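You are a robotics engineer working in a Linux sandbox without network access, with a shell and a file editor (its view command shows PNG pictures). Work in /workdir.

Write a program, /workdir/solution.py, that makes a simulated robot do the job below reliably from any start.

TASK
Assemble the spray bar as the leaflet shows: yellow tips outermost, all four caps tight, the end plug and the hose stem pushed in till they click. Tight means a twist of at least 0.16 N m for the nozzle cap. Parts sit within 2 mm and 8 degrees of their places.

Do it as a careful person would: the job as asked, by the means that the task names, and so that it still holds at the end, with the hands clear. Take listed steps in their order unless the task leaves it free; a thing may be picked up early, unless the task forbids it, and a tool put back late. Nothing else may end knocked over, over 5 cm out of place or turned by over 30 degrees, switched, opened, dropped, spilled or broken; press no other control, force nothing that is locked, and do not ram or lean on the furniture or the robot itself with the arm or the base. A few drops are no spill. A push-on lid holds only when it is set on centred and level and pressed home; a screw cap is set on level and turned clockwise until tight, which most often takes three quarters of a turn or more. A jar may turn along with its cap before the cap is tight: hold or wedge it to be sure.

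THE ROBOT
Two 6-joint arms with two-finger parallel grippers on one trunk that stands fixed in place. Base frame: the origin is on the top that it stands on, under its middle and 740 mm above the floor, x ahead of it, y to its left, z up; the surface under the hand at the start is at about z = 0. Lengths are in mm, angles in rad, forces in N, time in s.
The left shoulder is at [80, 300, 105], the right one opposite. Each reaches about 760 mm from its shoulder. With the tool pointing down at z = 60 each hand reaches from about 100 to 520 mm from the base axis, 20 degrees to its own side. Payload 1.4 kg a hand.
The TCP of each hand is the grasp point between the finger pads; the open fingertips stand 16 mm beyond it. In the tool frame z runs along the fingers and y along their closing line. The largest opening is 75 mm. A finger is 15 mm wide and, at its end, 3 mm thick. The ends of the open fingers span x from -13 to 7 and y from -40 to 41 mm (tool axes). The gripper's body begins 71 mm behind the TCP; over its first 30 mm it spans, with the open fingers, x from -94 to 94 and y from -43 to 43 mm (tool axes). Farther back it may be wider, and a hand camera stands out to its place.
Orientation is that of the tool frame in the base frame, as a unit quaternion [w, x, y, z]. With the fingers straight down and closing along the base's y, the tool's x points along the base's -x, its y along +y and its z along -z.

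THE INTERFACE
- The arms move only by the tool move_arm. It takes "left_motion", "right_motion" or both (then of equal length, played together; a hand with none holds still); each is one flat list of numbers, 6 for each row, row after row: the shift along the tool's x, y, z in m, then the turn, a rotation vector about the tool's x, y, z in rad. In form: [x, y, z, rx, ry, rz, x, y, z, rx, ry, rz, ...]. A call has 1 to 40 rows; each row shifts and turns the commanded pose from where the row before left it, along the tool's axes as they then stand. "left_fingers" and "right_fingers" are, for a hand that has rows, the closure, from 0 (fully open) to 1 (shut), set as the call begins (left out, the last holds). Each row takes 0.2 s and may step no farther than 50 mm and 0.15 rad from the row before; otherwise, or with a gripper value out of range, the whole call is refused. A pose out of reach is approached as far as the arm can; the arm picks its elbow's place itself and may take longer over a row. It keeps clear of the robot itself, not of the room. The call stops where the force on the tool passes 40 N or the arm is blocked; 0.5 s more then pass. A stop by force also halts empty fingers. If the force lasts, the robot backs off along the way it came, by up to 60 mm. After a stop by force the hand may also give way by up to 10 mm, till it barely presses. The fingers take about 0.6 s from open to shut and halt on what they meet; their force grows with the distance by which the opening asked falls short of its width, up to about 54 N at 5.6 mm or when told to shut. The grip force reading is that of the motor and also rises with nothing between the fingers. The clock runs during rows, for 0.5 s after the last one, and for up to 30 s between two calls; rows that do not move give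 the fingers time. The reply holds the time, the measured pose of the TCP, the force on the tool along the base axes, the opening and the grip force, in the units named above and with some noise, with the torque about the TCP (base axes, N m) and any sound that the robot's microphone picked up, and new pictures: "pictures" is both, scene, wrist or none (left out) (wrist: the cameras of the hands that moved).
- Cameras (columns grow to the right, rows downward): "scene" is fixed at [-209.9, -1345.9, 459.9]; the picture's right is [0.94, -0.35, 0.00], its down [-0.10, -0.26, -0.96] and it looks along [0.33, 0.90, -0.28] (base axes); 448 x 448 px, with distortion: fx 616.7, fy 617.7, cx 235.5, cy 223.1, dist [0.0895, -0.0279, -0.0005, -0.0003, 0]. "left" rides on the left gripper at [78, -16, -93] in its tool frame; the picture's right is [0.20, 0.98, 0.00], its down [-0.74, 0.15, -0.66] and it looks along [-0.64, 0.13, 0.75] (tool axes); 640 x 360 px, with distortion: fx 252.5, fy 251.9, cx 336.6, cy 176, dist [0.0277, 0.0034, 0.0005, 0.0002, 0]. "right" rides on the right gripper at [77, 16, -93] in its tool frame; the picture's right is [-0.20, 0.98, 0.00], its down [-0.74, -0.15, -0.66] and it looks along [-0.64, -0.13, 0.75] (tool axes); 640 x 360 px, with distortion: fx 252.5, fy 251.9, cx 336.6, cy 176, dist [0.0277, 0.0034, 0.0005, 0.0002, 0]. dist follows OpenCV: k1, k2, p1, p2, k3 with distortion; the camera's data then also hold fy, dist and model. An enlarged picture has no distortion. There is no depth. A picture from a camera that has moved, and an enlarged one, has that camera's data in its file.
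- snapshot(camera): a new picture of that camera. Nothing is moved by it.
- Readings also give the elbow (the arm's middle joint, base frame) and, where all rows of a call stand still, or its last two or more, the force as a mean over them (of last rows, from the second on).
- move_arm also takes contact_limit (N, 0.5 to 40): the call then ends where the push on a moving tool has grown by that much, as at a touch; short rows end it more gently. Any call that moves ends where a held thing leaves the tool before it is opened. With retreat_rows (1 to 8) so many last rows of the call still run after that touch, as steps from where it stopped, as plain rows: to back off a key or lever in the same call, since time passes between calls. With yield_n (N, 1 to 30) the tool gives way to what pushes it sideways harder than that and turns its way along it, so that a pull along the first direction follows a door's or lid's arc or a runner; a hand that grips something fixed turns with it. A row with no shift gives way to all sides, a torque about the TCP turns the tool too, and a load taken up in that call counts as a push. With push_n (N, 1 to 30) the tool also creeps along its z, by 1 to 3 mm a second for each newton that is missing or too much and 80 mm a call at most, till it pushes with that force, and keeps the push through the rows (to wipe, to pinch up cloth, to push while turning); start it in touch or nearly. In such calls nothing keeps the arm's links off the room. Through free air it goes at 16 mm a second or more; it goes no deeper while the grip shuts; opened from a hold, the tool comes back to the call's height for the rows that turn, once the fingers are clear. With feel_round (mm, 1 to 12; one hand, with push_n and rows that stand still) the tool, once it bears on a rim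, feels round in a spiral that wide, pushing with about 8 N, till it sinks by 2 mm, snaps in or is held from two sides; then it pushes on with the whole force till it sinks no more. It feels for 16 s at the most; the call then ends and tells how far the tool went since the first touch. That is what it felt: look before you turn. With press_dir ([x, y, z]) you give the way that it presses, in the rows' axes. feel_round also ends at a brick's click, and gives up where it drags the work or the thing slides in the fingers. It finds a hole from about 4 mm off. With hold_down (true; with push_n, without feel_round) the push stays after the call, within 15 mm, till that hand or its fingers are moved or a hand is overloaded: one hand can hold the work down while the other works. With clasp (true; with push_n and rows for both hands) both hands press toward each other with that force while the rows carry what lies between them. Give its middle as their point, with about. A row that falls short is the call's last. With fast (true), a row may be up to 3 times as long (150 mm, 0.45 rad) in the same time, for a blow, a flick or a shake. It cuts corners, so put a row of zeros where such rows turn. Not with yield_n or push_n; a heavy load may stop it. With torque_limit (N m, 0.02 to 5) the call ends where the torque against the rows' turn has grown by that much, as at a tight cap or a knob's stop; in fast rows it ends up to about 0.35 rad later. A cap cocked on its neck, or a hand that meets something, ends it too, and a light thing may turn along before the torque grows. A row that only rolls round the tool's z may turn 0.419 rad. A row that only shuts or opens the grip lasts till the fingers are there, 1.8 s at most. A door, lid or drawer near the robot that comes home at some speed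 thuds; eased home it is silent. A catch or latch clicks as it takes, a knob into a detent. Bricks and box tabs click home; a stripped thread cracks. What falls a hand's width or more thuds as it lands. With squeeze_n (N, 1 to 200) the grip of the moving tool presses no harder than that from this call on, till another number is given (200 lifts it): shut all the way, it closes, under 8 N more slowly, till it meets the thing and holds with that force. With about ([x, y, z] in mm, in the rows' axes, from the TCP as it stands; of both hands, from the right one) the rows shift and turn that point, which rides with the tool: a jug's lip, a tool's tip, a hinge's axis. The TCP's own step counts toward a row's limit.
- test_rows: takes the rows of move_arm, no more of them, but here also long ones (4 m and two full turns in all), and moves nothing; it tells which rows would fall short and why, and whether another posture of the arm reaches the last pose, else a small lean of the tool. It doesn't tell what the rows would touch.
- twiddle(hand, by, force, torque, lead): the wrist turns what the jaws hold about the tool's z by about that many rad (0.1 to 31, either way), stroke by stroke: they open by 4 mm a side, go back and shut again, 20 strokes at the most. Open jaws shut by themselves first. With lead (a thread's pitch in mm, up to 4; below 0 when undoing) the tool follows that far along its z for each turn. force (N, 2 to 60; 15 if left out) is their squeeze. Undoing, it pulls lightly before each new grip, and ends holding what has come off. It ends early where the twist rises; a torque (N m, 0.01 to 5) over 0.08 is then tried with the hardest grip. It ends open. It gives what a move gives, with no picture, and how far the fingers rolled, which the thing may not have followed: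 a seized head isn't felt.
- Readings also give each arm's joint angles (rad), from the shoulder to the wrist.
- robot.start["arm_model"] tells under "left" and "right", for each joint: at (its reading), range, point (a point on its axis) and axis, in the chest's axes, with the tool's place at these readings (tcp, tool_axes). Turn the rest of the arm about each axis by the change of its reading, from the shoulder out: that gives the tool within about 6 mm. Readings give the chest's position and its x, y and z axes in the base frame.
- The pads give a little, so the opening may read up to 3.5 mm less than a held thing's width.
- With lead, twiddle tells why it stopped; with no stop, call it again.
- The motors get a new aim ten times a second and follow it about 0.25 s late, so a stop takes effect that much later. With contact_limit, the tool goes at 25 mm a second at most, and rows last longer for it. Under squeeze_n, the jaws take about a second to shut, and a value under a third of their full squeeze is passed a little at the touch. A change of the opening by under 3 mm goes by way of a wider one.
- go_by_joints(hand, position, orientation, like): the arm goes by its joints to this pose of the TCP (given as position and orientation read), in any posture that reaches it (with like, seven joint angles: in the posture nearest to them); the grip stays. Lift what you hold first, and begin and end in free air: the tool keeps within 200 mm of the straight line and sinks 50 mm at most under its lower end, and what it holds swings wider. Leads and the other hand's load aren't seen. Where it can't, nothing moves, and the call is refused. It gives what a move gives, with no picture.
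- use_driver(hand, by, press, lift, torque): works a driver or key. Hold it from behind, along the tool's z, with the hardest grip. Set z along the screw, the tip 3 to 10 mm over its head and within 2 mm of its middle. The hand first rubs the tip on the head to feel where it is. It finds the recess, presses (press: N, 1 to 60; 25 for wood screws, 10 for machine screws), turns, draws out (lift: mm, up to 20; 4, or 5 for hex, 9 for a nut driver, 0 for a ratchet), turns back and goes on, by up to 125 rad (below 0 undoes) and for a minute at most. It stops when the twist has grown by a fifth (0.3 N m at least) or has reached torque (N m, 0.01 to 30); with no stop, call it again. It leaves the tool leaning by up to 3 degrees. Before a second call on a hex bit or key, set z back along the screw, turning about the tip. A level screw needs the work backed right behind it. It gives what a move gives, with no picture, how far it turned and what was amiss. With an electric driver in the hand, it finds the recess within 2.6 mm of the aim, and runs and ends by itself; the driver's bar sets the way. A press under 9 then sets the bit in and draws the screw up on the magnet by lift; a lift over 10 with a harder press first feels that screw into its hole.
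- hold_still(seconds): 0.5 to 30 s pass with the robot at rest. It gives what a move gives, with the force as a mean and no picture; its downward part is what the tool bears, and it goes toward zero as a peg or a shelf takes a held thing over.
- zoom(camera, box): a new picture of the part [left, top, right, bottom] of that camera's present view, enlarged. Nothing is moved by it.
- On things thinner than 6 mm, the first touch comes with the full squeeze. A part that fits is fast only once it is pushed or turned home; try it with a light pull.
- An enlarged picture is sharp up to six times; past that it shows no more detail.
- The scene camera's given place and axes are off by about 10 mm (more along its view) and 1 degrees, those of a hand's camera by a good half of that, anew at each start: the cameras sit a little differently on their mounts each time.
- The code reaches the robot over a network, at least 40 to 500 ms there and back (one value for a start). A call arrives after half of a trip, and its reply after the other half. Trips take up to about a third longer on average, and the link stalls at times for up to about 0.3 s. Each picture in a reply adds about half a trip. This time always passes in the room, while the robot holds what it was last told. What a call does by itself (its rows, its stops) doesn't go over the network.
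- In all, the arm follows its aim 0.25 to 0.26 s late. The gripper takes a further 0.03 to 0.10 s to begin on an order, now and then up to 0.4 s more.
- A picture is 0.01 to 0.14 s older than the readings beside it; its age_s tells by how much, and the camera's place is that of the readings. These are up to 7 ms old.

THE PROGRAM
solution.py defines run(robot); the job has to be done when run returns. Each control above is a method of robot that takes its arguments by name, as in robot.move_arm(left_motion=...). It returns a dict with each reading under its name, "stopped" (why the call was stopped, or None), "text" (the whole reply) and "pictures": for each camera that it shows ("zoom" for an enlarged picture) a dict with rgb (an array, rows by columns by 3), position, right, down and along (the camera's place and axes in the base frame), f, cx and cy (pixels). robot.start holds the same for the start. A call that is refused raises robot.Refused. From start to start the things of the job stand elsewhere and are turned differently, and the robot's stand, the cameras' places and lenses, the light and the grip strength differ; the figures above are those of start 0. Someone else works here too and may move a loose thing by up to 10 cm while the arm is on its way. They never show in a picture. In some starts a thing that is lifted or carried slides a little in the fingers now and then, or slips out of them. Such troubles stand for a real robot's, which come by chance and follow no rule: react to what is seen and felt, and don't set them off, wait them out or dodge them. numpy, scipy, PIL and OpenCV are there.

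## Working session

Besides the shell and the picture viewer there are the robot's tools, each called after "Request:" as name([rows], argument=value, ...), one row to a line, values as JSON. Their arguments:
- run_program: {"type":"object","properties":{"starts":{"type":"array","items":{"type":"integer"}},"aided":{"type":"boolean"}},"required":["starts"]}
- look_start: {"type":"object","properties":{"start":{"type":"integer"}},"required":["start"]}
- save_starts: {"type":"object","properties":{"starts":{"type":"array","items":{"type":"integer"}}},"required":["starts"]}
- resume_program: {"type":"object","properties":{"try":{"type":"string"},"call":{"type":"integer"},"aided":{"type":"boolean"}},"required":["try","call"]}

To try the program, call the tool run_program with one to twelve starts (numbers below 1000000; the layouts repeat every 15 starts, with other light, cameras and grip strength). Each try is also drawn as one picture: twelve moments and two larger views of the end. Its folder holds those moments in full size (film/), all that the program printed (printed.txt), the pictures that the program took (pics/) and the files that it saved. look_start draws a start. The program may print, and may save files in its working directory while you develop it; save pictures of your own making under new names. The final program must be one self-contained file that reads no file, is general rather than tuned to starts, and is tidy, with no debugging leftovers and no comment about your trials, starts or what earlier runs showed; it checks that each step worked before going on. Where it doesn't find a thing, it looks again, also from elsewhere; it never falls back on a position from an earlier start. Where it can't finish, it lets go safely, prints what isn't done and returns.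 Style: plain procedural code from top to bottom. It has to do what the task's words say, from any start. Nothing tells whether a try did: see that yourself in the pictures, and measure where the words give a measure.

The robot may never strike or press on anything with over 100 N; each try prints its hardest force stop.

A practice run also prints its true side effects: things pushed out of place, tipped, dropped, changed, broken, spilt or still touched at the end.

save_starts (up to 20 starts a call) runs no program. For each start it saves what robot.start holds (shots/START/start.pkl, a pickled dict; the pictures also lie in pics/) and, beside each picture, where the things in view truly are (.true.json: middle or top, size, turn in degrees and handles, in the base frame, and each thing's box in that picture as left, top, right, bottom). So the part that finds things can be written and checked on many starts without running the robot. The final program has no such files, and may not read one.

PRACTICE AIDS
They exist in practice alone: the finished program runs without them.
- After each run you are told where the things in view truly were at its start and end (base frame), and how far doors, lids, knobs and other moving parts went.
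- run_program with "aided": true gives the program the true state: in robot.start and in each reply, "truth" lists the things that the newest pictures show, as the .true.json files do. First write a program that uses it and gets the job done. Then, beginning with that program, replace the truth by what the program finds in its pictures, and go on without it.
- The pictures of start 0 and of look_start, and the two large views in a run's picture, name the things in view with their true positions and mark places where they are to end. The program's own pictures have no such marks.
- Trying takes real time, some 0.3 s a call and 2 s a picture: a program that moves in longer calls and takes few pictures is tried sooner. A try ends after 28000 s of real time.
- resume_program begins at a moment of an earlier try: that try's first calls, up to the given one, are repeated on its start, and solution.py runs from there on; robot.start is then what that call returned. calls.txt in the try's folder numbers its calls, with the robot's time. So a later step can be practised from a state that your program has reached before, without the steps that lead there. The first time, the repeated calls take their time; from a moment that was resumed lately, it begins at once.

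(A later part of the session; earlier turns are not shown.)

View /tmp/a.png

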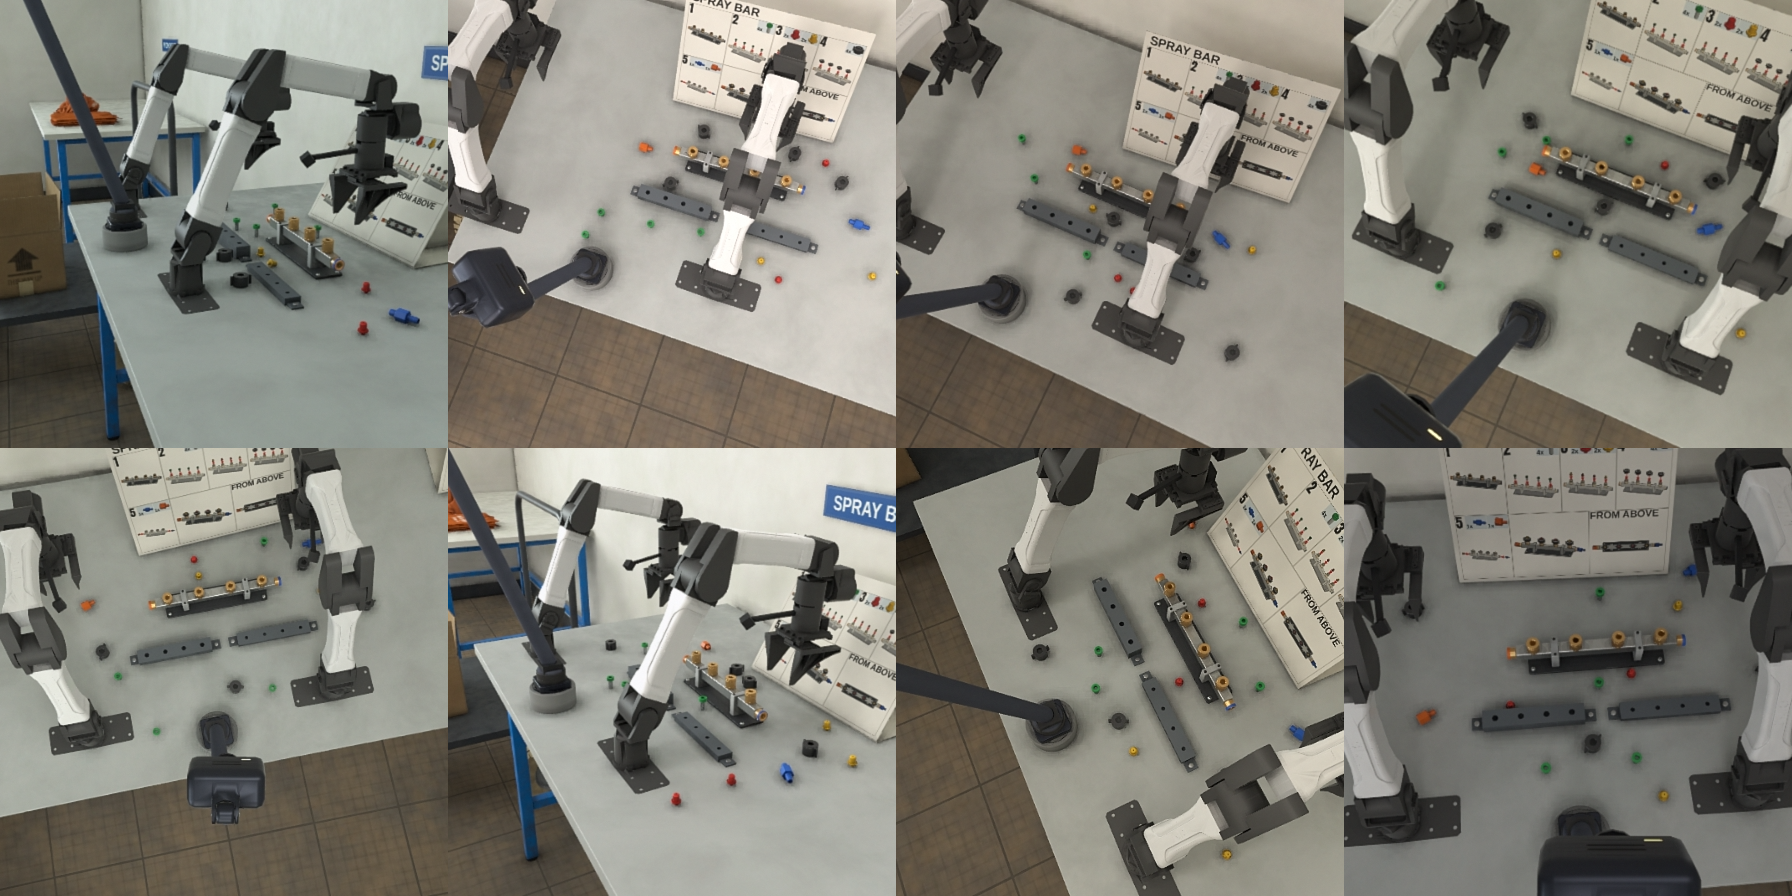

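View /tmp/b.png

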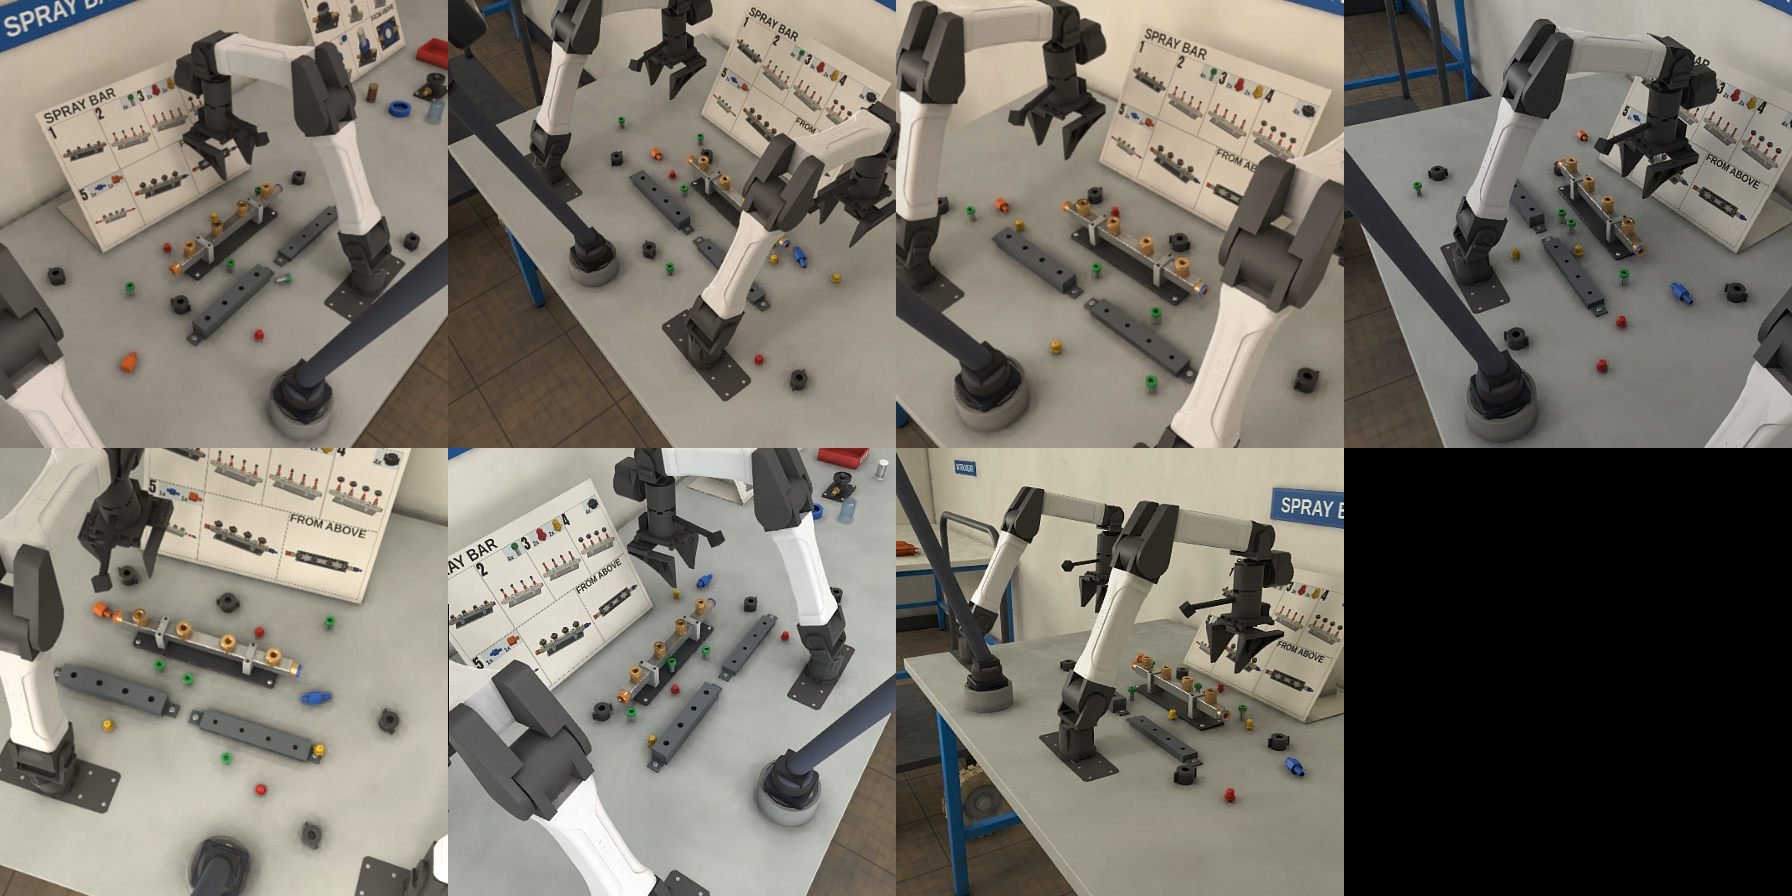

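```bash
cd /workdir; python3 -c "
import json,pickle
for i in range(15):
    s=pickle.load(open(f'shots/{i}/start.pkl','rb'))
    print('---',i,s['left_position'],s['right_position'],s['chest position'], s['arm_model']['left']['point'][0], s['arm_model']['right']['point'][0], 'cam', s['pictures']['scene']['position'], s['pictures']['scene']['f'], s['pictures']['left']['f'], s['pictures']['left']['rgb'].shape)
    t=json.load(open(f'shots/{i}/pics/000_scene.true.json'))['things']
    for x in sorted(t,key=lambda x:x['name']): print('  ',x['name'],x['centre'],x['size'],x['yaw'],x['tilt'],x['foot_top_z'],{k:v for k,v in x.items() if k not in ('name','centre','size','yaw','tilt','foot_top_z','box')} or '')
"
```

```text
--- 0 [394.7, 297.0, 111.3] [396.1, -296.3, 119.4] [0.1, 0.0, 105.0] [60.0, 300.0, -40.9] [60.0, -300.0, -40.9] cam [ -209.9 -1345.9   459.9] 616.7 252.5 (360, 640, 3)
   hose stem [364.0, -552.0, 10.0] [20.0, 23.0, 51.0] 170.0 90 [0.0, 20.0] 
   nozzle cap [163.0, -314.0, 11.0] [42.0, 30.0, 22.0] 174.0 0 [0.0, 22.0] 
   nozzle cap [180.0, -172.0, 11.0] [42.0, 30.0, 22.0] 14.0 0 [0.0, 22.0] 
   spray bar leaflet [603.0, -139.0, 133.0] [420.0, 193.0, 265.0] -86.0 0 [0.0, 265.0] 
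   spray tip [258.0, -244.0, 8.0] [18.0, 18.0, 21.0] 47.0 104 [-5.0, 21.0] 
   spray tip [276.0, -568.0, 11.0] [18.0, 18.0, 21.0] 135.0 0 [0.0, 21.0] 
   spray tip [368.0, -427.0, 11.0] [18.0, 18.0, 21.0] 80.0 0 [0.0, 21.0] 
   spray tip [259.0, -181.0, 11.0] [18.0, 18.0, 21.0] 159.0 0 [0.0, 21.0] 
   tip filter [416.0, 106.0, 15.0] [18.0, 17.0, 30.0] 86.0 0 [0.0, 30.0] 
   tip filter [301.0, -49.0, 15.0] [18.0, 17.0, 30.0] -117.0 0 [0.0, 30.0] 
   tip filter [432.0, -108.0, 15.0] [18.0, 17.0, 30.0] -137.0 0 [0.0, 30.0] 
   tip filter [275.0, 15.0, 15.0] [18.0, 17.0, 30.0] 47.0 0 [0.0, 30.0] 
--- 1 [395.9, 296.9, 109.8] [398.0, -296.2, 117.8] [-0.1, 0.0, 104.9] [60.0, 300.0, -40.9] [60.0, -300.0, -40.9] cam [-146.3 -324.2 1479.3] 616.7 252.5 (360, 640, 3)
   end plug [334.0, -21.0, 10.0] [20.0, 23.0, 33.0] -111.0 90 [0.0, 20.0] 
   hose stem [309.0, -577.0, 10.0] [20.0, 23.0, 51.0] 139.0 90 [0.0, 20.0] 
   nozzle cap [264.0, -109.0, 11.0] [42.0, 30.0, 22.0] 123.0 0 [0.0, 22.0] 
   nozzle cap [420.0, -145.0, 11.0] [42.0, 30.0, 22.0] -117.0 0 [0.0, 22.0] 
   nozzle cap [433.0, -379.0, 11.0] [42.0, 30.0, 22.0] -11.0 0 [0.0, 22.0] 
   nozzle cap [396.0, -509.0, 11.0] [42.0, 30.0, 22.0] 155.0 0 [0.0, 22.0] 
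   spray bar leaflet [582.0, -248.0, 133.0] [420.0, 193.0, 265.0] -88.0 0 [0.0, 265.0] 
   spray tip [197.0, -638.0, 11.0] [18.0, 18.0, 21.0] 121.0 0 [0.0, 21.0] 
   spray tip [119.0, -432.0, 11.0] [18.0, 18.0, 21.0] 53.0 0 [0.0, 21.0] 
   spray tip [435.0, -458.0, 11.0] [18.0, 18.0, 21.0] -99.0 0 [0.0, 21.0] 
   spray tip [148.0, -379.0, 11.0] [18.0, 18.0, 21.0] 140.0 0 [0.0, 21.0] 
   tip filter [73.0, 42.0, 15.0] [18.0, 17.0, 30.0] 158.0 0 [0.0, 30.0] 
   tip filter [148.0, -98.0, 15.0] [18.0, 17.0, 30.0] 42.0 0 [0.0, 30.0] 
   tip filter [167.0, -220.0, 15.0] [18.0, 17.0, 30.0] 161.0 0 [0.0, 30.0] 
   tip filter [137.0, 26.0, 15.0] [18.0, 17.0, 30.0] 61.0 0 [0.0, 30.0] 
--- 2 [396.7, 296.7, 110.4] [397.9, -296.5, 118.2] [-0.1, -0.1, 104.9] [60.0, 300.0, -40.9] [60.0, -300.0, -40.9] cam [-189.1 -381.1 1361.8] 616.7 252.5 (360, 640, 3)
   end plug [403.0, 8.0, 10.0] [20.0, 23.0, 33.0] -105.0 90 [0.0, 20.0] 
   hose stem [332.0, -389.0, 10.0] [20.0, 23.0, 51.0] 118.0 90 [0.0, 20.0] 
   nozzle cap [71.0, -137.0, 11.0] [42.0, 30.0, 22.0] -46.0 0 [0.0, 22.0] 
   nozzle cap [275.0, -142.0, 11.0] [42.0, 30.0, 22.0] 82.0 0 [0.0, 22.0] 
   nozzle cap [101.0, -502.0, 11.0] [42.0, 30.0, 22.0] -12.0 0 [0.0, 22.0] 
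   nozzle cap [269.0, -342.0, 11.0] [42.0, 30.0, 22.0] 139.0 0 [0.0, 22.0] 
   spray bar leaflet [566.0, -284.0, 133.0] [420.0, 193.0, 265.0] -86.0 0 [0.0, 265.0] 
   spray tip [338.0, -462.0, 11.0] [18.0, 18.0, 21.0] 30.0 0 [0.0, 21.0] 
   spray tip [151.0, -210.0, 11.0] [18.0, 18.0, 21.0] -129.0 0 [0.0, 21.0] 
   spray tip [138.0, -254.0, 11.0] [18.0, 18.0, 21.0] -58.0 0 [0.0, 21.0] 
   spray tip [280.0, -86.0, 11.0] [18.0, 18.0, 21.0] -69.0 0 [0.0, 21.0] 
   tip filter [286.0, 68.0, 15.0] [18.0, 17.0, 30.0] 149.0 0 [0.0, 30.0] 
   tip filter [167.0, -126.0, 15.0] [18.0, 17.0, 30.0] 161.0 0 [0.0, 30.0] 
   tip filter [368.0, 144.0, 15.0] [18.0, 17.0, 30.0] -34.0 0 [0.0, 30.0] 
--- 3 [398.4, 296.5, 109.5] [398.2, -297.1, 117.9] [0.0, 0.2, 104.9] [60.0, 300.0, -40.9] [60.0, -300.0, -40.9] cam [ 2.000e-01 -1.087e+02  1.079e+03] 533.2 252.5 (360, 640, 3)
   end plug [305.0, 105.0, 10.0] [20.0, 23.0, 33.0] -119.0 90 [0.0, 20.0] 
   hose stem [323.0, -269.0, 10.0] [20.0, 23.0, 51.0] 178.0 90 [0.0, 20.0] 
   nozzle cap [399.0, 166.0, 11.0] [42.0, 30.0, 22.0] 71.0 0 [0.0, 22.0] 
   nozzle cap [149.0, 138.0, 11.0] [42.0, 30.0, 22.0] 148.0 0 [0.0, 22.0] 
   nozzle cap [423.0, -244.0, 11.0] [42.0, 30.0, 22.0] -74.0 0 [0.0, 22.0] 
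   nozzle cap [282.0, -52.0, 11.0] [42.0, 30.0, 22.0] -47.0 0 [0.0, 22.0] 
   spray bar leaflet [589.0, -100.0, 133.0] [420.0, 193.0, 265.0] -90.0 0 [0.0, 265.0] 
   spray tip [155.0, 0.0, 11.0] [18.0, 18.0, 21.0] 143.0 0 [0.0, 21.0] 
   spray tip [417.0, -137.0, 11.0] [18.0, 18.0, 21.0] -57.0 0 [0.0, 21.0] 
   spray tip [150.0, -393.0, 11.0] [18.0, 18.0, 21.0] 140.0 0 [0.0, 21.0] 
   tip filter [307.0, 187.0, 15.0] [18.0, 17.0, 30.0] -111.0 0 [0.0, 30.0] 
   tip filter [366.0, 112.0, 15.0] [18.0, 17.0, 30.0] -59.0 0 [0.0, 30.0] 
   tip filter [434.0, -47.0, 15.0] [18.0, 17.0, 30.0] -170.0 0 [0.0, 30.0] 
   tip filter [7.0, 184.0, 15.0] [18.0, 17.0, 30.0] 146.0 0 [0.0, 30.0] 
--- 4 [397.2, 296.5, 110.0] [397.3, -296.3, 118.0] [0.1, 0.0, 105.2] [60.0, 300.0, -40.9] [60.0, -300.0, -40.9] cam [-115.3  -26.7 1437.2] 584.1 252.5 (360, 640, 3)
   end plug [382.0, 258.0, 10.0] [20.0, 23.0, 33.0] -97.0 90 [0.0, 20.0] 
   hose stem [434.0, -331.0, 10.0] [20.0, 23.0, 51.0] 142.0 90 [0.0, 20.0] 
   nozzle cap [253.0, 241.0, 11.0] [42.0, 30.0, 22.0] 157.0 0 [0.0, 22.0] 
   nozzle cap [103.0, -65.0, 11.0] [42.0, 30.0, 22.0] -102.0 0 [0.0, 22.0] 
   nozzle cap [247.0, -432.0, 11.0] [42.0, 30.0, 22.0] -81.0 0 [0.0, 22.0] 
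   nozzle cap [383.0, -297.0, 11.0] [42.0, 30.0, 22.0] -55.0 0 [0.0, 22.0] 
   spray bar leaflet [595.0, -92.0, 133.0] [420.0, 193.0, 265.0] -87.0 0 [0.0, 265.0] 
   spray tip [377.0, -441.0, 11.0] [18.0, 18.0, 21.0] -117.0 0 [0.0, 21.0] 
   spray tip [449.0, -25.0, 11.0] [18.0, 18.0, 21.0] -124.0 0 [0.0, 21.0] 
   spray tip [404.0, -28.0, 11.0] [18.0, 18.0, 21.0] -78.0 0 [0.0, 21.0] 
   tip filter [31.0, 142.0, 15.0] [18.0, 17.0, 30.0] 98.0 0 [0.0, 30.0] 
   tip filter [182.0, 211.0, 15.0] [18.0, 17.0, 30.0] -135.0 0 [0.0, 30.0] 
   tip filter [457.0, -209.0, 15.0] [18.0, 17.0, 30.0] 18.0 0 [0.0, 30.0] 
   tip filter [81.0, -152.0, 15.0] [18.0, 17.0, 30.0] 41.0 0 [0.0, 30.0] 
--- 5 [392.9, 296.7, 111.2] [398.1, -296.5, 117.8] [0.1, 0.0, 105.1] [60.0, 300.0, -40.9] [60.0, -300.0, -40.9] cam [ -299.3 -1201.7   617.8] 605.6 252.5 (360, 640, 3)
   end plug [464.0, 121.0, 10.0] [20.0, 23.0, 33.0] -116.0 90 [0.0, 20.0] 
   hose stem [290.0, -477.0, 10.0] [20.0, 23.0, 51.0] 118.0 90 [0.0, 20.0] 
   nozzle cap [234.0, 248.0, 11.0] [42.0, 30.0, 22.0] -126.0 0 [0.0, 22.0] 
   nozzle cap [452.0, -49.0, 11.0] [42.0, 30.0, 22.0] 178.0 0 [0.0, 22.0] 
   nozzle cap [379.0, -430.0, 11.0] [42.0, 30.0, 22.0] -93.0 0 [0.0, 22.0] 
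   nozzle cap [440.0, -126.0, 11.0] [42.0, 30.0, 22.0] 109.0 0 [0.0, 22.0] 
   spray bar leaflet [606.0, -246.0, 133.0] [420.0, 193.0, 265.0] -88.0 0 [0.0, 265.0] 
   spray tip [466.0, -374.0, 11.0] [18.0, 18.0, 21.0] 168.0 0 [0.0, 21.0] 
   spray tip [188.0, -450.0, 11.0] [18.0, 18.0, 21.0] 45.0 0 [0.0, 21.0] 
   spray tip [75.0, -456.0, 11.0] [18.0, 18.0, 21.0] 68.0 0 [0.0, 21.0] 
   spray tip [421.0, -500.0, 11.0] [18.0, 18.0, 21.0] -72.0 0 [0.0, 21.0] 
   tip filter [283.0, -178.0, 15.0] [18.0, 17.0, 30.0] 16.0 0 [0.0, 30.0] 
   tip filter [301.0, 173.0, 15.0] [18.0, 17.0, 30.0] -90.0 0 [0.0, 30.0] 
   tip filter [142.0, 15.0, 15.0] [18.0, 17.0, 30.0] -43.0 0 [0.0, 30.0] 
   tip filter [160.0, -29.0, 15.0] [18.0, 17.0, 30.0] 101.0 0 [0.0, 30.0] 
--- 6 [396.9, 296.6, 109.3] [397.4, -296.5, 117.5] [-0.0, -0.1, 104.9] [60.0, 300.0, -40.9] [60.0, -300.0, -40.9] cam [  21.6 -317.8 1090.5] 537.9 252.5 (360, 640, 3)
   clogged screen [410.0, -640.0, 25.0] [27.0, 27.0, 50.0] -90.0 0 [0.0, 50.0] 
   end plug [480.0, 319.0, 10.0] [20.0, 23.0, 33.0] -128.0 90 [0.0, 20.0] 
   hose stem [449.0, -228.0, 10.0] [20.0, 23.0, 51.0] 169.0 90 [0.0, 20.0] 
   nozzle cap [418.0, 232.0, 11.0] [42.0, 30.0, 22.0] -88.0 0 [0.0, 22.0] 
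   nozzle cap [37.0, 161.0, 11.0] [42.0, 30.0, 22.0] -170.0 0 [0.0, 22.0] 
   nozzle cap [126.0, -47.0, 11.0] [42.0, 30.0, 22.0] -26.0 0 [0.0, 22.0] 
   spray bar leaflet [595.0, 68.0, 133.0] [420.0, 193.0, 265.0] -91.0 0 [0.0, 265.0] 
   spray tip [204.0, -364.0, 11.0] [18.0, 18.0, 21.0] 69.0 0 [0.0, 21.0] 
   spray tip [406.0, 121.0, 11.0] [18.0, 18.0, 21.0] -1.0 0 [0.0, 21.0] 
   spray tip [277.0, -23.0, 11.0] [18.0, 18.0, 21.0] -126.0 0 [0.0, 21.0] 
   spray tip [128.0, -116.0, 11.0] [18.0, 18.0, 21.0] -129.0 0 [0.0, 21.0] 
   tip filter [419.0, -106.0, 15.0] [18.0, 17.0, 30.0] 148.0 0 [0.0, 30.0] 
   tip filter [150.0, 107.0, 15.0] [18.0, 17.0, 30.0] 124.0 0 [0.0, 30.0] 
   tip filter [460.0, 37.0, 15.0] [18.0, 17.0, 30.0] -18.0 0 [0.0, 30.0] 
   tip filter [111.0, 33.0, 15.0] [18.0, 17.0, 30.0] 120.0 0 [0.0, 30.0] 
--- 7 [396.8, 296.8, 108.5] [398.6, -296.7, 116.4] [0.0, 0.0, 104.9] [60.0, 300.0, -40.9] [60.0, -300.0, -40.9] cam [-155.8   36.6 1087.8] 616.7 252.5 (360, 640, 3)
   end plug [242.0, 258.0, 10.0] [20.0, 23.0, 33.0] -88.0 90 [0.0, 20.0] 
   hose stem [510.0, -279.0, 10.0] [20.0, 23.0, 51.0] 162.0 90 [0.0, 20.0] 
   nozzle cap [462.0, 285.0, 11.0] [42.0, 30.0, 22.0] -74.0 0 [0.0, 22.0] 
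   nozzle cap [163.0, -37.0, 11.0] [42.0, 30.0, 22.0] 130.0 0 [0.0, 22.0] 
   spray bar leaflet [610.0, -17.0, 133.0] [420.0, 193.0, 265.0] -92.0 0 [0.0, 265.0] 
   spray tip [430.0, -232.0, 11.0] [18.0, 18.0, 21.0] 43.0 0 [0.0, 21.0] 
   spray tip [248.0, 107.0, 11.0] [18.0, 18.0, 21.0] 116.0 0 [0.0, 21.0] 
   spray tip [293.0, -123.0, 11.0] [18.0, 18.0, 21.0] -55.0 0 [0.0, 21.0] 
   spray tip [61.0, -151.0, 11.0] [18.0, 18.0, 21.0] 108.0 0 [0.0, 21.0] 
   tip filter [463.0, -80.0, 15.0] [18.0, 17.0, 30.0] -7.0 0 [0.0, 30.0] 
   tip filter [274.0, -59.0, 15.0] [18.0, 17.0, 30.0] -130.0 0 [0.0, 30.0] 
   tip filter [127.0, -110.0, 15.0] [18.0, 17.0, 30.0] -11.0 0 [0.0, 30.0] 
   tip filter [122.0, 49.0, 15.0] [18.0, 17.0, 30.0] -163.0 0 [0.0, 30.0] 
--- 8 [395.8, 296.5, 110.2] [397.5, -296.3, 118.1] [-0.1, 0.0, 105.0] [60.0, 300.0, -40.9] [60.0, -300.0, -40.9] cam [-201.8  376.5  830.3] 534.4 252.5 (360, 640, 3)
   end plug [268.0, 127.0, 10.0] [20.0, 23.0, 33.0] -92.0 90 [0.0, 20.0] 
   nozzle cap [520.0, 98.0, 11.0] [42.0, 30.0, 22.0] -179.0 0 [0.0, 22.0] 
   nozzle cap [287.0, -13.0, 11.0] [42.0, 30.0, 22.0] -161.0 0 [0.0, 22.0] 
   nozzle cap [348.0, -463.0, 11.0] [42.0, 30.0, 22.0] 77.0 0 [0.0, 22.0] 
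   nozzle cap [45.0, -450.0, 11.0] [42.0, 30.0, 22.0] 123.0 0 [0.0, 22.0] 
   spray bar leaflet [581.0, -223.0, 133.0] [420.0, 193.0, 265.0] -96.0 0 [0.0, 265.0] 
   spray tip [135.0, -60.0, 11.0] [18.0, 18.0, 21.0] -100.0 0 [0.0, 21.0] 
   spray tip [415.0, -98.0, 11.0] [18.0, 18.0, 21.0] 131.0 0 [0.0, 21.0] 
   spray tip [405.0, -230.0, 11.0] [18.0, 18.0, 21.0] -157.0 0 [0.0, 21.0] 
   tip filter [184.0, -193.0, 7.0] [18.0, 17.0, 30.0] 115.0 81 [-6.0, 20.0] 
   tip filter [382.0, 28.0, 15.0] [18.0, 17.0, 30.0] 156.0 0 [0.0, 30.0] 
   tip filter [278.0, -143.0, 15.0] [18.0, 17.0, 30.0] -84.0 0 [0.0, 30.0] 
   tip filter [380.0, -352.0, 15.0] [18.0, 17.0, 30.0] 16.0 0 [0.0, 30.0] 
--- 9 [396.2, 296.6, 109.7] [397.2, -297.0, 117.9] [0.0, -0.1, 105.0] [60.0, 300.0, -40.9] [60.0, -300.0, -40.9] cam [-318.9 -729.8 1064.9] 616.7 252.5 (360, 640, 3)
   end plug [303.0, 192.0, 10.0] [20.0, 23.0, 33.0] -124.0 90 [0.0, 20.0] 
   hose stem [360.0, -251.0, 10.0] [20.0, 23.0, 51.0] 119.0 90 [0.0, 20.0] 
   nozzle cap [216.0, 242.0, 11.0] [42.0, 30.0, 22.0] 22.0 0 [0.0, 22.0] 
   nozzle cap [395.0, 112.0, 11.0] [42.0, 30.0, 22.0] 81.0 0 [0.0, 22.0] 
   nozzle cap [158.0, -452.0, 11.0] [42.0, 30.0, 22.0] 18.0 0 [0.0, 22.0] 
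   nozzle cap [115.0, -39.0, 11.0] [42.0, 30.0, 22.0] -108.0 0 [0.0, 22.0] 
   spray bar leaflet [595.0, 48.0, 133.0] [420.0, 193.0, 265.0] -87.0 0 [0.0, 265.0] 
   spray tip [311.0, -222.0, 11.0] [18.0, 18.0, 21.0] -155.0 0 [0.0, 21.0] 
   spray tip [291.0, 114.0, 11.0] [18.0, 18.0, 21.0] 89.0 0 [0.0, 21.0] 
   spray tip [129.0, -377.0, 11.0] [18.0, 18.0, 21.0] 17.0 0 [0.0, 21.0] 
   spray tip [379.0, -335.0, 11.0] [18.0, 18.0, 21.0] -128.0 0 [0.0, 21.0] 
   tip filter [296.0, 340.0, 15.0] [18.0, 17.0, 30.0] 38.0 0 [0.0, 30.0] 
   tip filter [278.0, 49.0, 15.0] [18.0, 17.0, 30.0] -75.0 0 [0.0, 30.0] 
   tip filter [117.0, -112.0, 15.0] [18.0, 17.0, 30.0] 105.0 0 [0.0, 30.0] 
   tip filter [417.0, 165.0, 15.0] [18.0, 17.0, 30.0] 38.0 0 [0.0, 30.0] 
--- 10 [396.5, 296.5, 109.8] [397.1, -296.8, 118.7] [0.1, -0.1, 105.0] [60.0, 300.0, -40.9] [60.0, -300.0, -40.9] cam [-216.6 -486.7  774. ] 590.1 252.5 (360, 640, 3)
   clogged screen [410.0, -640.0, 25.0] [27.0, 27.0, 50.0] -90.0 0 [0.0, 50.0] 
   end plug [279.0, 329.0, 10.0] [20.0, 23.0, 33.0] -124.0 90 [0.0, 20.0] 
   hose stem [517.0, -218.0, 10.0] [20.0, 23.0, 51.0] 107.0 90 [0.0, 20.0] 
   nozzle cap [197.0, 423.0, 11.0] [42.0, 30.0, 22.0] 15.0 0 [0.0, 22.0] 
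   nozzle cap [422.0, 212.0, 11.0] [42.0, 30.0, 22.0] 3.0 0 [0.0, 22.0] 
   nozzle cap [427.0, -4.0, 11.0] [42.0, 30.0, 22.0] 106.0 0 [0.0, 22.0] 
   nozzle cap [322.0, -325.0, 11.0] [42.0, 30.0, 22.0] 158.0 0 [0.0, 22.0] 
   spray bar leaflet [611.0, 84.0, 133.0] [420.0, 193.0, 265.0] -90.0 0 [0.0, 265.0] 
   spray tip [263.0, 259.0, 11.0] [18.0, 18.0, 21.0] 22.0 0 [0.0, 21.0] 
   spray tip [389.0, -174.0, 11.0] [18.0, 18.0, 21.0] -161.0 0 [0.0, 21.0] 
   spray tip [412.0, 147.0, 11.0] [18.0, 18.0, 21.0] -125.0 0 [0.0, 21.0] 
   spray tip [118.0, -5.0, 11.0] [18.0, 18.0, 21.0] -155.0 0 [0.0, 21.0] 
   tip filter [263.0, -86.0, 15.0] [18.0, 17.0, 30.0] -14.0 0 [0.0, 30.0] 
   tip filter [271.0, 57.0, 15.0] [18.0, 17.0, 30.0] 143.0 0 [0.0, 30.0] 
   tip filter [219.0, 350.0, 15.0] [18.0, 17.0, 30.0] -42.0 0 [0.0, 30.0] 
   tip filter [161.0, -163.0, 15.0] [18.0, 17.0, 30.0] -129.0 0 [0.0, 30.0] 
--- 11 [396.7, 296.7, 104.0] [397.3, -296.5, 116.2] [-0.0, 0.0, 104.9] [60.0, 300.0, -40.9] [60.0, -300.0, -40.9] cam [-143.1 -515.2  766.9] 616.7 252.5 (360, 640, 3)
   blue ring nut [320.0, -340.0, 9.0] [58.0, 58.0, 18.0] -90.0 0 [0.0, 18.0] 
   clogged screen [410.0, -340.0, 25.0] [27.0, 27.0, 50.0] -90.0 0 [0.0, 50.0] 
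   end plug [458.0, 631.0, 10.0] [20.0, 23.0, 33.0] -116.0 90 [0.0, 20.0] 
   hose stem [365.0, 76.0, 10.0] [20.0, 23.0, 51.0] 146.0 90 [0.0, 20.0] 
   nozzle cap [96.0, 631.0, 11.0] [42.0, 30.0, 22.0] -12.0 0 [0.0, 22.0] 
   nozzle cap [347.0, 529.0, 11.0] [42.0, 30.0, 22.0] -127.0 0 [0.0, 22.0] 
   nozzle cap [67.0, 110.0, 11.0] [42.0, 30.0, 22.0] -45.0 0 [0.0, 22.0] 
   nozzle cap [450.0, 34.0, 11.0] [42.0, 30.0, 22.0] -67.0 0 [0.0, 22.0] 
   spray tip [146.0, 304.0, 11.0] [18.0, 18.0, 21.0] 169.0 0 [0.0, 21.0] 
   spray tip [237.0, 65.0, 11.0] [18.0, 18.0, 21.0] 36.0 0 [0.0, 21.0] 
   spray tip [164.0, 0.0, 11.0] [18.0, 18.0, 21.0] -44.0 0 [0.0, 21.0] 
   spray tip [255.0, 258.0, 11.0] [18.0, 18.0, 21.0] -157.0 0 [0.0, 21.0] 
   tip filter [272.0, 323.0, 15.0] [18.0, 17.0, 30.0] 14.0 0 [0.0, 30.0] 
   tip filter [39.0, 583.0, 15.0] [18.0, 17.0, 30.0] 95.0 0 [0.0, 30.0] 
   tip filter [270.0, 361.0, 15.0] [18.0, 17.0, 30.0] -118.0 0 [0.0, 30.0] 
   tip filter [291.0, 150.0, 15.0] [18.0, 17.0, 30.0] -106.0 0 [0.0, 30.0] 
--- 12 [398.6, 296.7, 116.0] [397.7, -296.8, 118.0] [-0.0, -0.0, 105.0] [60.0, 300.0, -40.9] [60.0, -300.0, -40.9] cam [ -70.6  -48.3 1011.5] 616.7 252.5 (360, 640, 3)
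   clogged screen [410.0, -540.0, 25.0] [27.0, 27.0, 50.0] -90.0 0 [0.0, 50.0] 
   end plug [355.0, 340.0, 10.0] [20.0, 23.0, 33.0] -130.0 90 [0.0, 20.0] 
   hose stem [315.0, -64.0, 10.0] [20.0, 23.0, 51.0] 168.0 90 [0.0, 20.0] 
   nozzle cap [435.0, 326.0, 11.0] [42.0, 30.0, 22.0] -106.0 0 [0.0, 22.0] 
   nozzle cap [440.0, 135.0, 11.0] [42.0, 30.0, 22.0] 101.0 0 [0.0, 22.0] 
   nozzle cap [94.0, -115.0, 11.0] [42.0, 30.0, 22.0] 40.0 0 [0.0, 22.0] 
   nozzle cap [312.0, -189.0, 11.0] [42.0, 30.0, 22.0] -147.0 0 [0.0, 22.0] 
   spray bar leaflet [603.0, 121.0, 133.0] [420.0, 193.0, 265.0] -88.0 0 [0.0, 265.0] 
   spray tip [229.0, -93.0, 15.0] [18.0, 18.0, 21.0] -100.0 0 [4.0, 25.0] 
   spray tip [138.0, -21.0, 11.0] [18.0, 18.0, 21.0] 13.0 0 [0.0, 21.0] 
   spray tip [402.0, 64.0, 11.0] [18.0, 18.0, 21.0] -60.0 0 [0.0, 21.0] 
   spray tip [161.0, 250.0, 11.0] [18.0, 18.0, 21.0] -22.0 0 [0.0, 21.0] 
   tip filter [282.0, 205.0, 15.0] [18.0, 17.0, 30.0] -30.0 0 [0.0, 30.0] 
   tip filter [274.0, 151.0, 15.0] [18.0, 17.0, 30.0] -1.0 0 [0.0, 30.0] 
   tip filter [165.0, 46.0, 15.0] [18.0, 17.0, 30.0] -36.0 0 [0.0, 30.0] 
   tip filter [454.0, -49.0, 15.0] [18.0, 17.0, 30.0] 133.0 0 [0.0, 30.0] 
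--- 13 [395.5, 296.8, 110.2] [397.6, -296.2, 118.1] [0.0, -0.1, 105.0] [60.0, 300.0, -40.9] [60.0, -300.0, -40.9] cam [-92.2 458.9 798.7] 514.5 252.5 (360, 640, 3)
   end plug [416.0, 160.0, 10.0] [20.0, 23.0, 33.0] -79.0 90 [0.0, 20.0] 
   hose stem [413.0, -416.0, 10.0] [20.0, 23.0, 51.0] 135.0 90 [0.0, 20.0] 
   nozzle cap [369.0, 31.0, 11.0] [42.0, 30.0, 22.0] -109.0 0 [0.0, 22.0] 
   nozzle cap [278.0, -397.0, 11.0] [42.0, 30.0, 22.0] -99.0 0 [0.0, 22.0] 
   nozzle cap [127.0, -531.0, 11.0] [42.0, 30.0, 22.0] 147.0 0 [0.0, 22.0] 
   spray bar leaflet [579.0, -75.0, 133.0] [420.0, 193.0, 265.0] -94.0 0 [0.0, 265.0] 
   spray tip [250.0, 34.0, 11.0] [18.0, 18.0, 21.0] 143.0 0 [0.0, 21.0] 
   spray tip [283.0, -90.0, 11.0] [18.0, 18.0, 21.0] 69.0 0 [0.0, 21.0] 
   spray tip [165.0, -345.0, 11.0] [18.0, 18.0, 21.0] -158.0 0 [0.0, 21.0] 
   spray tip [441.0, -335.0, 11.0] [18.0, 18.0, 21.0] 58.0 0 [0.0, 21.0] 
   tip filter [318.0, -131.0, 21.0] [18.0, 17.0, 30.0] -137.0 0 [6.0, 36.0] 
   tip filter [280.0, -203.0, 15.0] [18.0, 17.0, 30.0] -91.0 0 [0.0, 30.0] 
   tip filter [313.0, 11.0, 15.0] [18.0, 17.0, 30.0] 157.0 0 [0.0, 30.0] 
--- 14 [398.0, 296.6, 107.3] [397.0, -296.8, 118.9] [-0.0, 0.1, 105.0] [60.0, 300.0, -40.9] [60.0, -300.0, -40.9] cam [ -374.  -1203.8   510.1] 616.7 252.5 (360, 640, 3)
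   end plug [423.0, 66.0, 10.0] [20.0, 23.0, 33.0] -146.0 90 [0.0, 20.0] 
   hose stem [351.0, -547.0, 10.0] [20.0, 23.0, 51.0] 124.0 90 [0.0, 20.0] 
   nozzle cap [452.0, -77.0, 11.0] [42.0, 30.0, 22.0] -89.0 0 [0.0, 22.0] 
   nozzle cap [240.0, 111.0, 11.0] [42.0, 30.0, 22.0] 146.0 0 [0.0, 22.0] 
   nozzle cap [171.0, -479.0, 11.0] [42.0, 30.0, 22.0] -6.0 0 [0.0, 22.0] 
   nozzle cap [392.0, -465.0, 11.0] [42.0, 30.0, 22.0] -16.0 0 [0.0, 22.0] 
   spray bar leaflet [604.0, -208.0, 133.0] [420.0, 193.0, 265.0] -90.0 0 [0.0, 265.0] 
   spray tip [293.0, -267.0, 11.0] [18.0, 18.0, 21.0] 64.0 0 [0.0, 21.0] 
   spray tip [473.0, -197.0, 11.0] [18.0, 18.0, 21.0] -117.0 0 [0.0, 21.0] 
   spray tip [195.0, -565.0, 11.0] [18.0, 18.0, 21.0] -14.0 0 [0.0, 21.0] 
   spray tip [396.0, -381.0, 11.0] [18.0, 18.0, 21.0] 156.0 0 [0.0, 21.0] 
   tip filter [274.0, -138.0, 15.0] [18.0, 17.0, 30.0] 85.0 0 [0.0, 30.0] 
   tip filter [415.0, -338.0, 15.0] [18.0, 17.0, 30.0] -112.0 0 [0.0, 30.0] 
   tip filter [412.0, -192.0, 15.0] [18.0, 17.0, 30.0] 108.0 0 [0.0, 30.0] 
```

Request:
look_start(start=7)

```text
time_s: 0.0
left_position: [396.8, 296.8, 108.5]
left_orientation: [-0.013, 0.0, 1.0, -0.002]
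left_force: [0.2, 0.2, -0.5]
left_moment: [-0.02, 0.01, 0.0]
left_width: 74.9
left_finger_force: 0.1
left_joint angles: [0.007, 0.45, 0.0, 1.342, 1.375, 1.567, 0.007]
left_elbow: [194.4, 295.5, 342.3]
right_position: [398.6, -296.7, 116.4]
right_orientation: [-0.017, 0.0, 1.0, 0.002]
right_force: [-0.4, 0.3, 0.1]
right_moment: [-0.01, -0.01, 0.01]
right_width: 75.2
right_finger_force: 0.0
right_joint angles: [0.007, 0.466, 0.0, 1.288, 1.421, 1.567, 0.007]
right_elbow: [201.1, -297.5, 339.2]
chest position: [0.0, 0.0, 104.9]
chest axes: [[1.0, 0.0, 0.0], [0.0, 1.0, 0.0], [0.0, 0.0, 1.0]]
pictures: runs/002_start7/pics/000_scene.png, runs/002_start7/pics/000_right.png, runs/002_start7/pics/000_left.png
```

View /workdir/runs/002_start7/pics/000_scene.png

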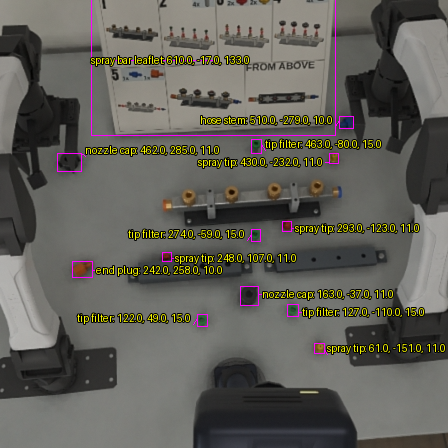

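```bash
cd /workdir; cat > solution.py <<'EOF'
import numpy as np
from PIL import Image
def run(robot):
    def z(box,name):
        r=robot.zoom(camera='scene',box=box)
        p=r['pictures']['zoom']
        print({k:(v.shape if k=='rgb' else v) for k,v in p.items()})
        Image.fromarray(p['rgb']).save(name)
        print(r['text'])
    z([100,0,330,140],'z_all.png')
    z([100,0,220,70],'z_a.png')
    z([210,0,330,70],'z_b.png')
    z([100,60,220,130],'z_c.png')
    z([160,60,250,130],'z_d.png')
    z([235,55,330,130],'z_e.png')
    z([155,170,260,240],'z_f.png')
    z([250,160,355,230],'z_g.png')
    z([60,240,140,300],'z_h.png')
    z([210,270,310,340],'z_i.png')
EOF
```

```text
(no output)
```

Request:
run_program(starts=[7], aided=true)

```text
start 7: the program ran to its end; ended at 8 s after 10 calls; force stops 0; side effects: none; picture: runs/003_start7/film.png
truly, at the start (base frame, mm): tip filter middle [463.0, -80.0, 15.0], turned -7.0 degrees; spray tip middle [430.0, -232.0, 11.0], turned 43.0 degrees; tip filter middle [274.0, -59.0, 15.0], turned -130.0 degrees; spray tip middle [248.0, 107.0, 11.0], turned 116.0 degrees; tip filter middle [127.0, -110.0, 15.0], turned -11.0 degrees; spray tip middle [293.0, -123.0, 11.0], turned -55.0 degrees; tip filter middle [122.0, 49.0, 15.0], turned -163.0 degrees; spray tip middle [61.0, -151.0, 11.0], turned 108.0 degrees; nozzle cap middle [462.0, 285.0, 11.0], turned -74.0 degrees; nozzle cap middle [163.0, -37.0, 11.0], turned 130.0 degrees; end plug middle [242.0, 258.0, 10.0], turned -88.0 degrees; hose stem middle [510.0, -279.0, 10.0], turned 162.0 degrees; spray bar leaflet middle [610.0, -17.0, 133.0], turned -92.0 degrees
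truly, at the end (base frame, mm): tip filter middle [463.0, -80.0, 15.0], turned -7.0 degrees; spray tip middle [430.0, -232.0, 11.0], turned 43.0 degrees; tip filter middle [274.0, -59.0, 15.0], turned -130.0 degrees; spray tip middle [248.0, 107.0, 11.0], turned 116.0 degrees; tip filter middle [127.0, -110.0, 15.0], turned -11.0 degrees; spray tip middle [293.0, -123.0, 11.0], turned -55.0 degrees; tip filter middle [122.0, 49.0, 15.0], turned -163.0 degrees; spray tip middle [61.0, -151.0, 11.0], turned 108.0 degrees; nozzle cap middle [462.0, 285.0, 11.0], turned -74.0 degrees; nozzle cap middle [163.0, -37.0, 11.0], turned 130.0 degrees; end plug middle [242.0, 258.0, 10.0], turned -88.0 degrees; hose stem middle [510.0, -279.0, 10.0], turned 162.0 degrees; spray bar leaflet middle [610.0, -17.0, 133.0], turned -92.0 degrees
s': 0.127, 'rgb': (448, 448, 3)}
3.77 times; it has an f, cx and cy of its own
{'position': array([-155.8,   36.6, 1087.8]), 'right': array([-0.0894, -0.996 ,  0.    ]), 'down': array([-0.9077,  0.0815, -0.4116]), 'along': array([ 0.4099, -0.0368, -0.9114]), 'f': 2319.0, 'cx': 95.2, 'cy': 877.7, 'age_s': 0.122, 'rgb': (448, 448, 3)}
3.76 times; it has an f, cx and cy of its own
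{'position': array([-155.8,   36.6, 1087.8]), 'right': array([-0.0894, -0.996 ,  0.    ]), 'down': array([-0.9077,  0.0815, -0.4116]), 'along': array([ 0.4099, -0.0368, -0.9114]), 'f': 2317.4, 'cx': 505.8, 'cy': 701.5, 'age_s': 0.117, 'rgb': (448, 448, 3)}
3.76 times; it has an f, cx and cy of its own
{'position': array([-155.8,   36.6, 1087.8]), 'right': array([-0.0894, -0.996 ,  0.    ]), 'down': array([-0.9077,  0.0815, -0.4116]), 'along': array([ 0.4099, -0.0368, -0.9114]), 'f': 3079.8, 'cx': 375.4, 'cy': 859.3, 'age_s': 0.115, 'rgb': (448, 448, 3)}
4.99 times; it has an f, cx and cy of its own
{'position': array([-155.8,   36.6, 1087.8]), 'right': array([-0.0894, -0.996 ,  0.    ]), 'down': array([-0.9077,  0.0815, -0.4116]), 'along': array([ 0.4099, -0.0368, -0.9114]), 'f': 2919.7, 'cx': 2.3, 'cy': 837.5, 'age_s': 0.13, 'rgb': (448, 448, 3)}
4.73 times; it has an f, cx and cy of its own
{'position': array([-155.8,   36.6, 1087.8]), 'right': array([-0.0894, -0.996 ,  0.    ]), 'down': array([-0.9077,  0.0815, -0.4116]), 'along': array([ 0.4099, -0.0368, -0.9114]), 'f': 2634.2, 'cx': 343.2, 'cy': 301.0, 'age_s': 0.124, 'rgb': (448, 448, 3)}
4.27 times; it has an f, cx and cy of its own
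{'position': array([-155.8,   36.6, 1087.8]), 'right': array([-0.0894, -0.996 ,  0.    ]), 'down': array([-0.9077,  0.0815, -0.4116]), 'along': array([ 0.4099, -0.0368, -0.9114]), 'f': 2640.6, 'cx': -62.2, 'cy': 343.8, 'age_s': 0.126, 'rgb': (448, 448, 3)}
4.28 times; it has an f, cx and cy of its own
{'position': array([-155.8,   36.6, 1087.8]), 'right': array([-0.0894, -0.996 ,  0.    ]), 'down': array([-0.9077,  0.0815, -0.4116]), 'along': array([ 0.4099, -0.0368, -0.9114]), 'f': 3492.0, 'cx': 986.5, 'cy': -40.3, 'age_s': 0.114, 'rgb': (448, 448, 3)}
5.66 times; it has an f, cx and cy of its own
{'position': array([-155.8,   36.6, 1087.8]), 'right': array([-0.0894, -0.996 ,  0.    ]), 'down': array([-0.9077,  0.0815, -0.4116]), 'along': array([ 0.4099, -0.0368, -0.9114]), 'f': 2766.2, 'cx': 114.3, 'cy': -142.0, 'age_s': 0.116, 'rgb': (448, 448, 3)}
4.49 times; it has an f, cx and cy of its own
```

```bash
cd /workdir; ls -R runs/003_start7; cat runs/003_start7/calls.txt; python3 -c "
from PIL import Image
W=Image.new('RGB',(448*4,448*3))
for i,n in enumerate('all a b c d e f g h i'.split()):
    W.paste(Image.open(f'runs/003_start7/z_{n}.png'),((i%4)*448,(i//4)*448))
W.save('/tmp/a.png')
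"
```

```text
runs/003_start7:
calls.txt
film
film.png
pics
printed.txt
solution.py
z_a.png
z_all.png
z_b.png
z_c.png
z_d.png
z_e.png
z_f.png
z_g.png
z_h.png
z_i.png

runs/003_start7/film:
00_0s.png
01_0s.png
02_0s.png
03_5s.png
04_5s.png
05_5s.png
06_5s.png
07_5s.png
08_5s.png
09_8s.png
10_8s.png
11_8s.png

runs/003_start7/pics:
000_left.json
000_left.png
000_right.json
000_right.png
000_scene.json
000_scene.png
001_zoom.json
001_zoom.png
002_zoom.json
002_zoom.png
003_zoom.json
003_zoom.png
004_zoom.json
004_zoom.png
005_zoom.json
005_zoom.png
006_zoom.json
006_zoom.png
007_zoom.json
007_zoom.png
009_zoom.json
009_zoom.png
010_zoom.json
010_zoom.png
011_zoom.json
011_zoom.png
1 0.2 s zoom
2 1.0 s zoom
3 1.8 s zoom
4 2.6 s zoom
5 3.4 s zoom
6 4.2 s zoom
7 5.0 s zoom
8 5.8 s zoom
9 6.6 s zoom
10 7.3 s zoom
```

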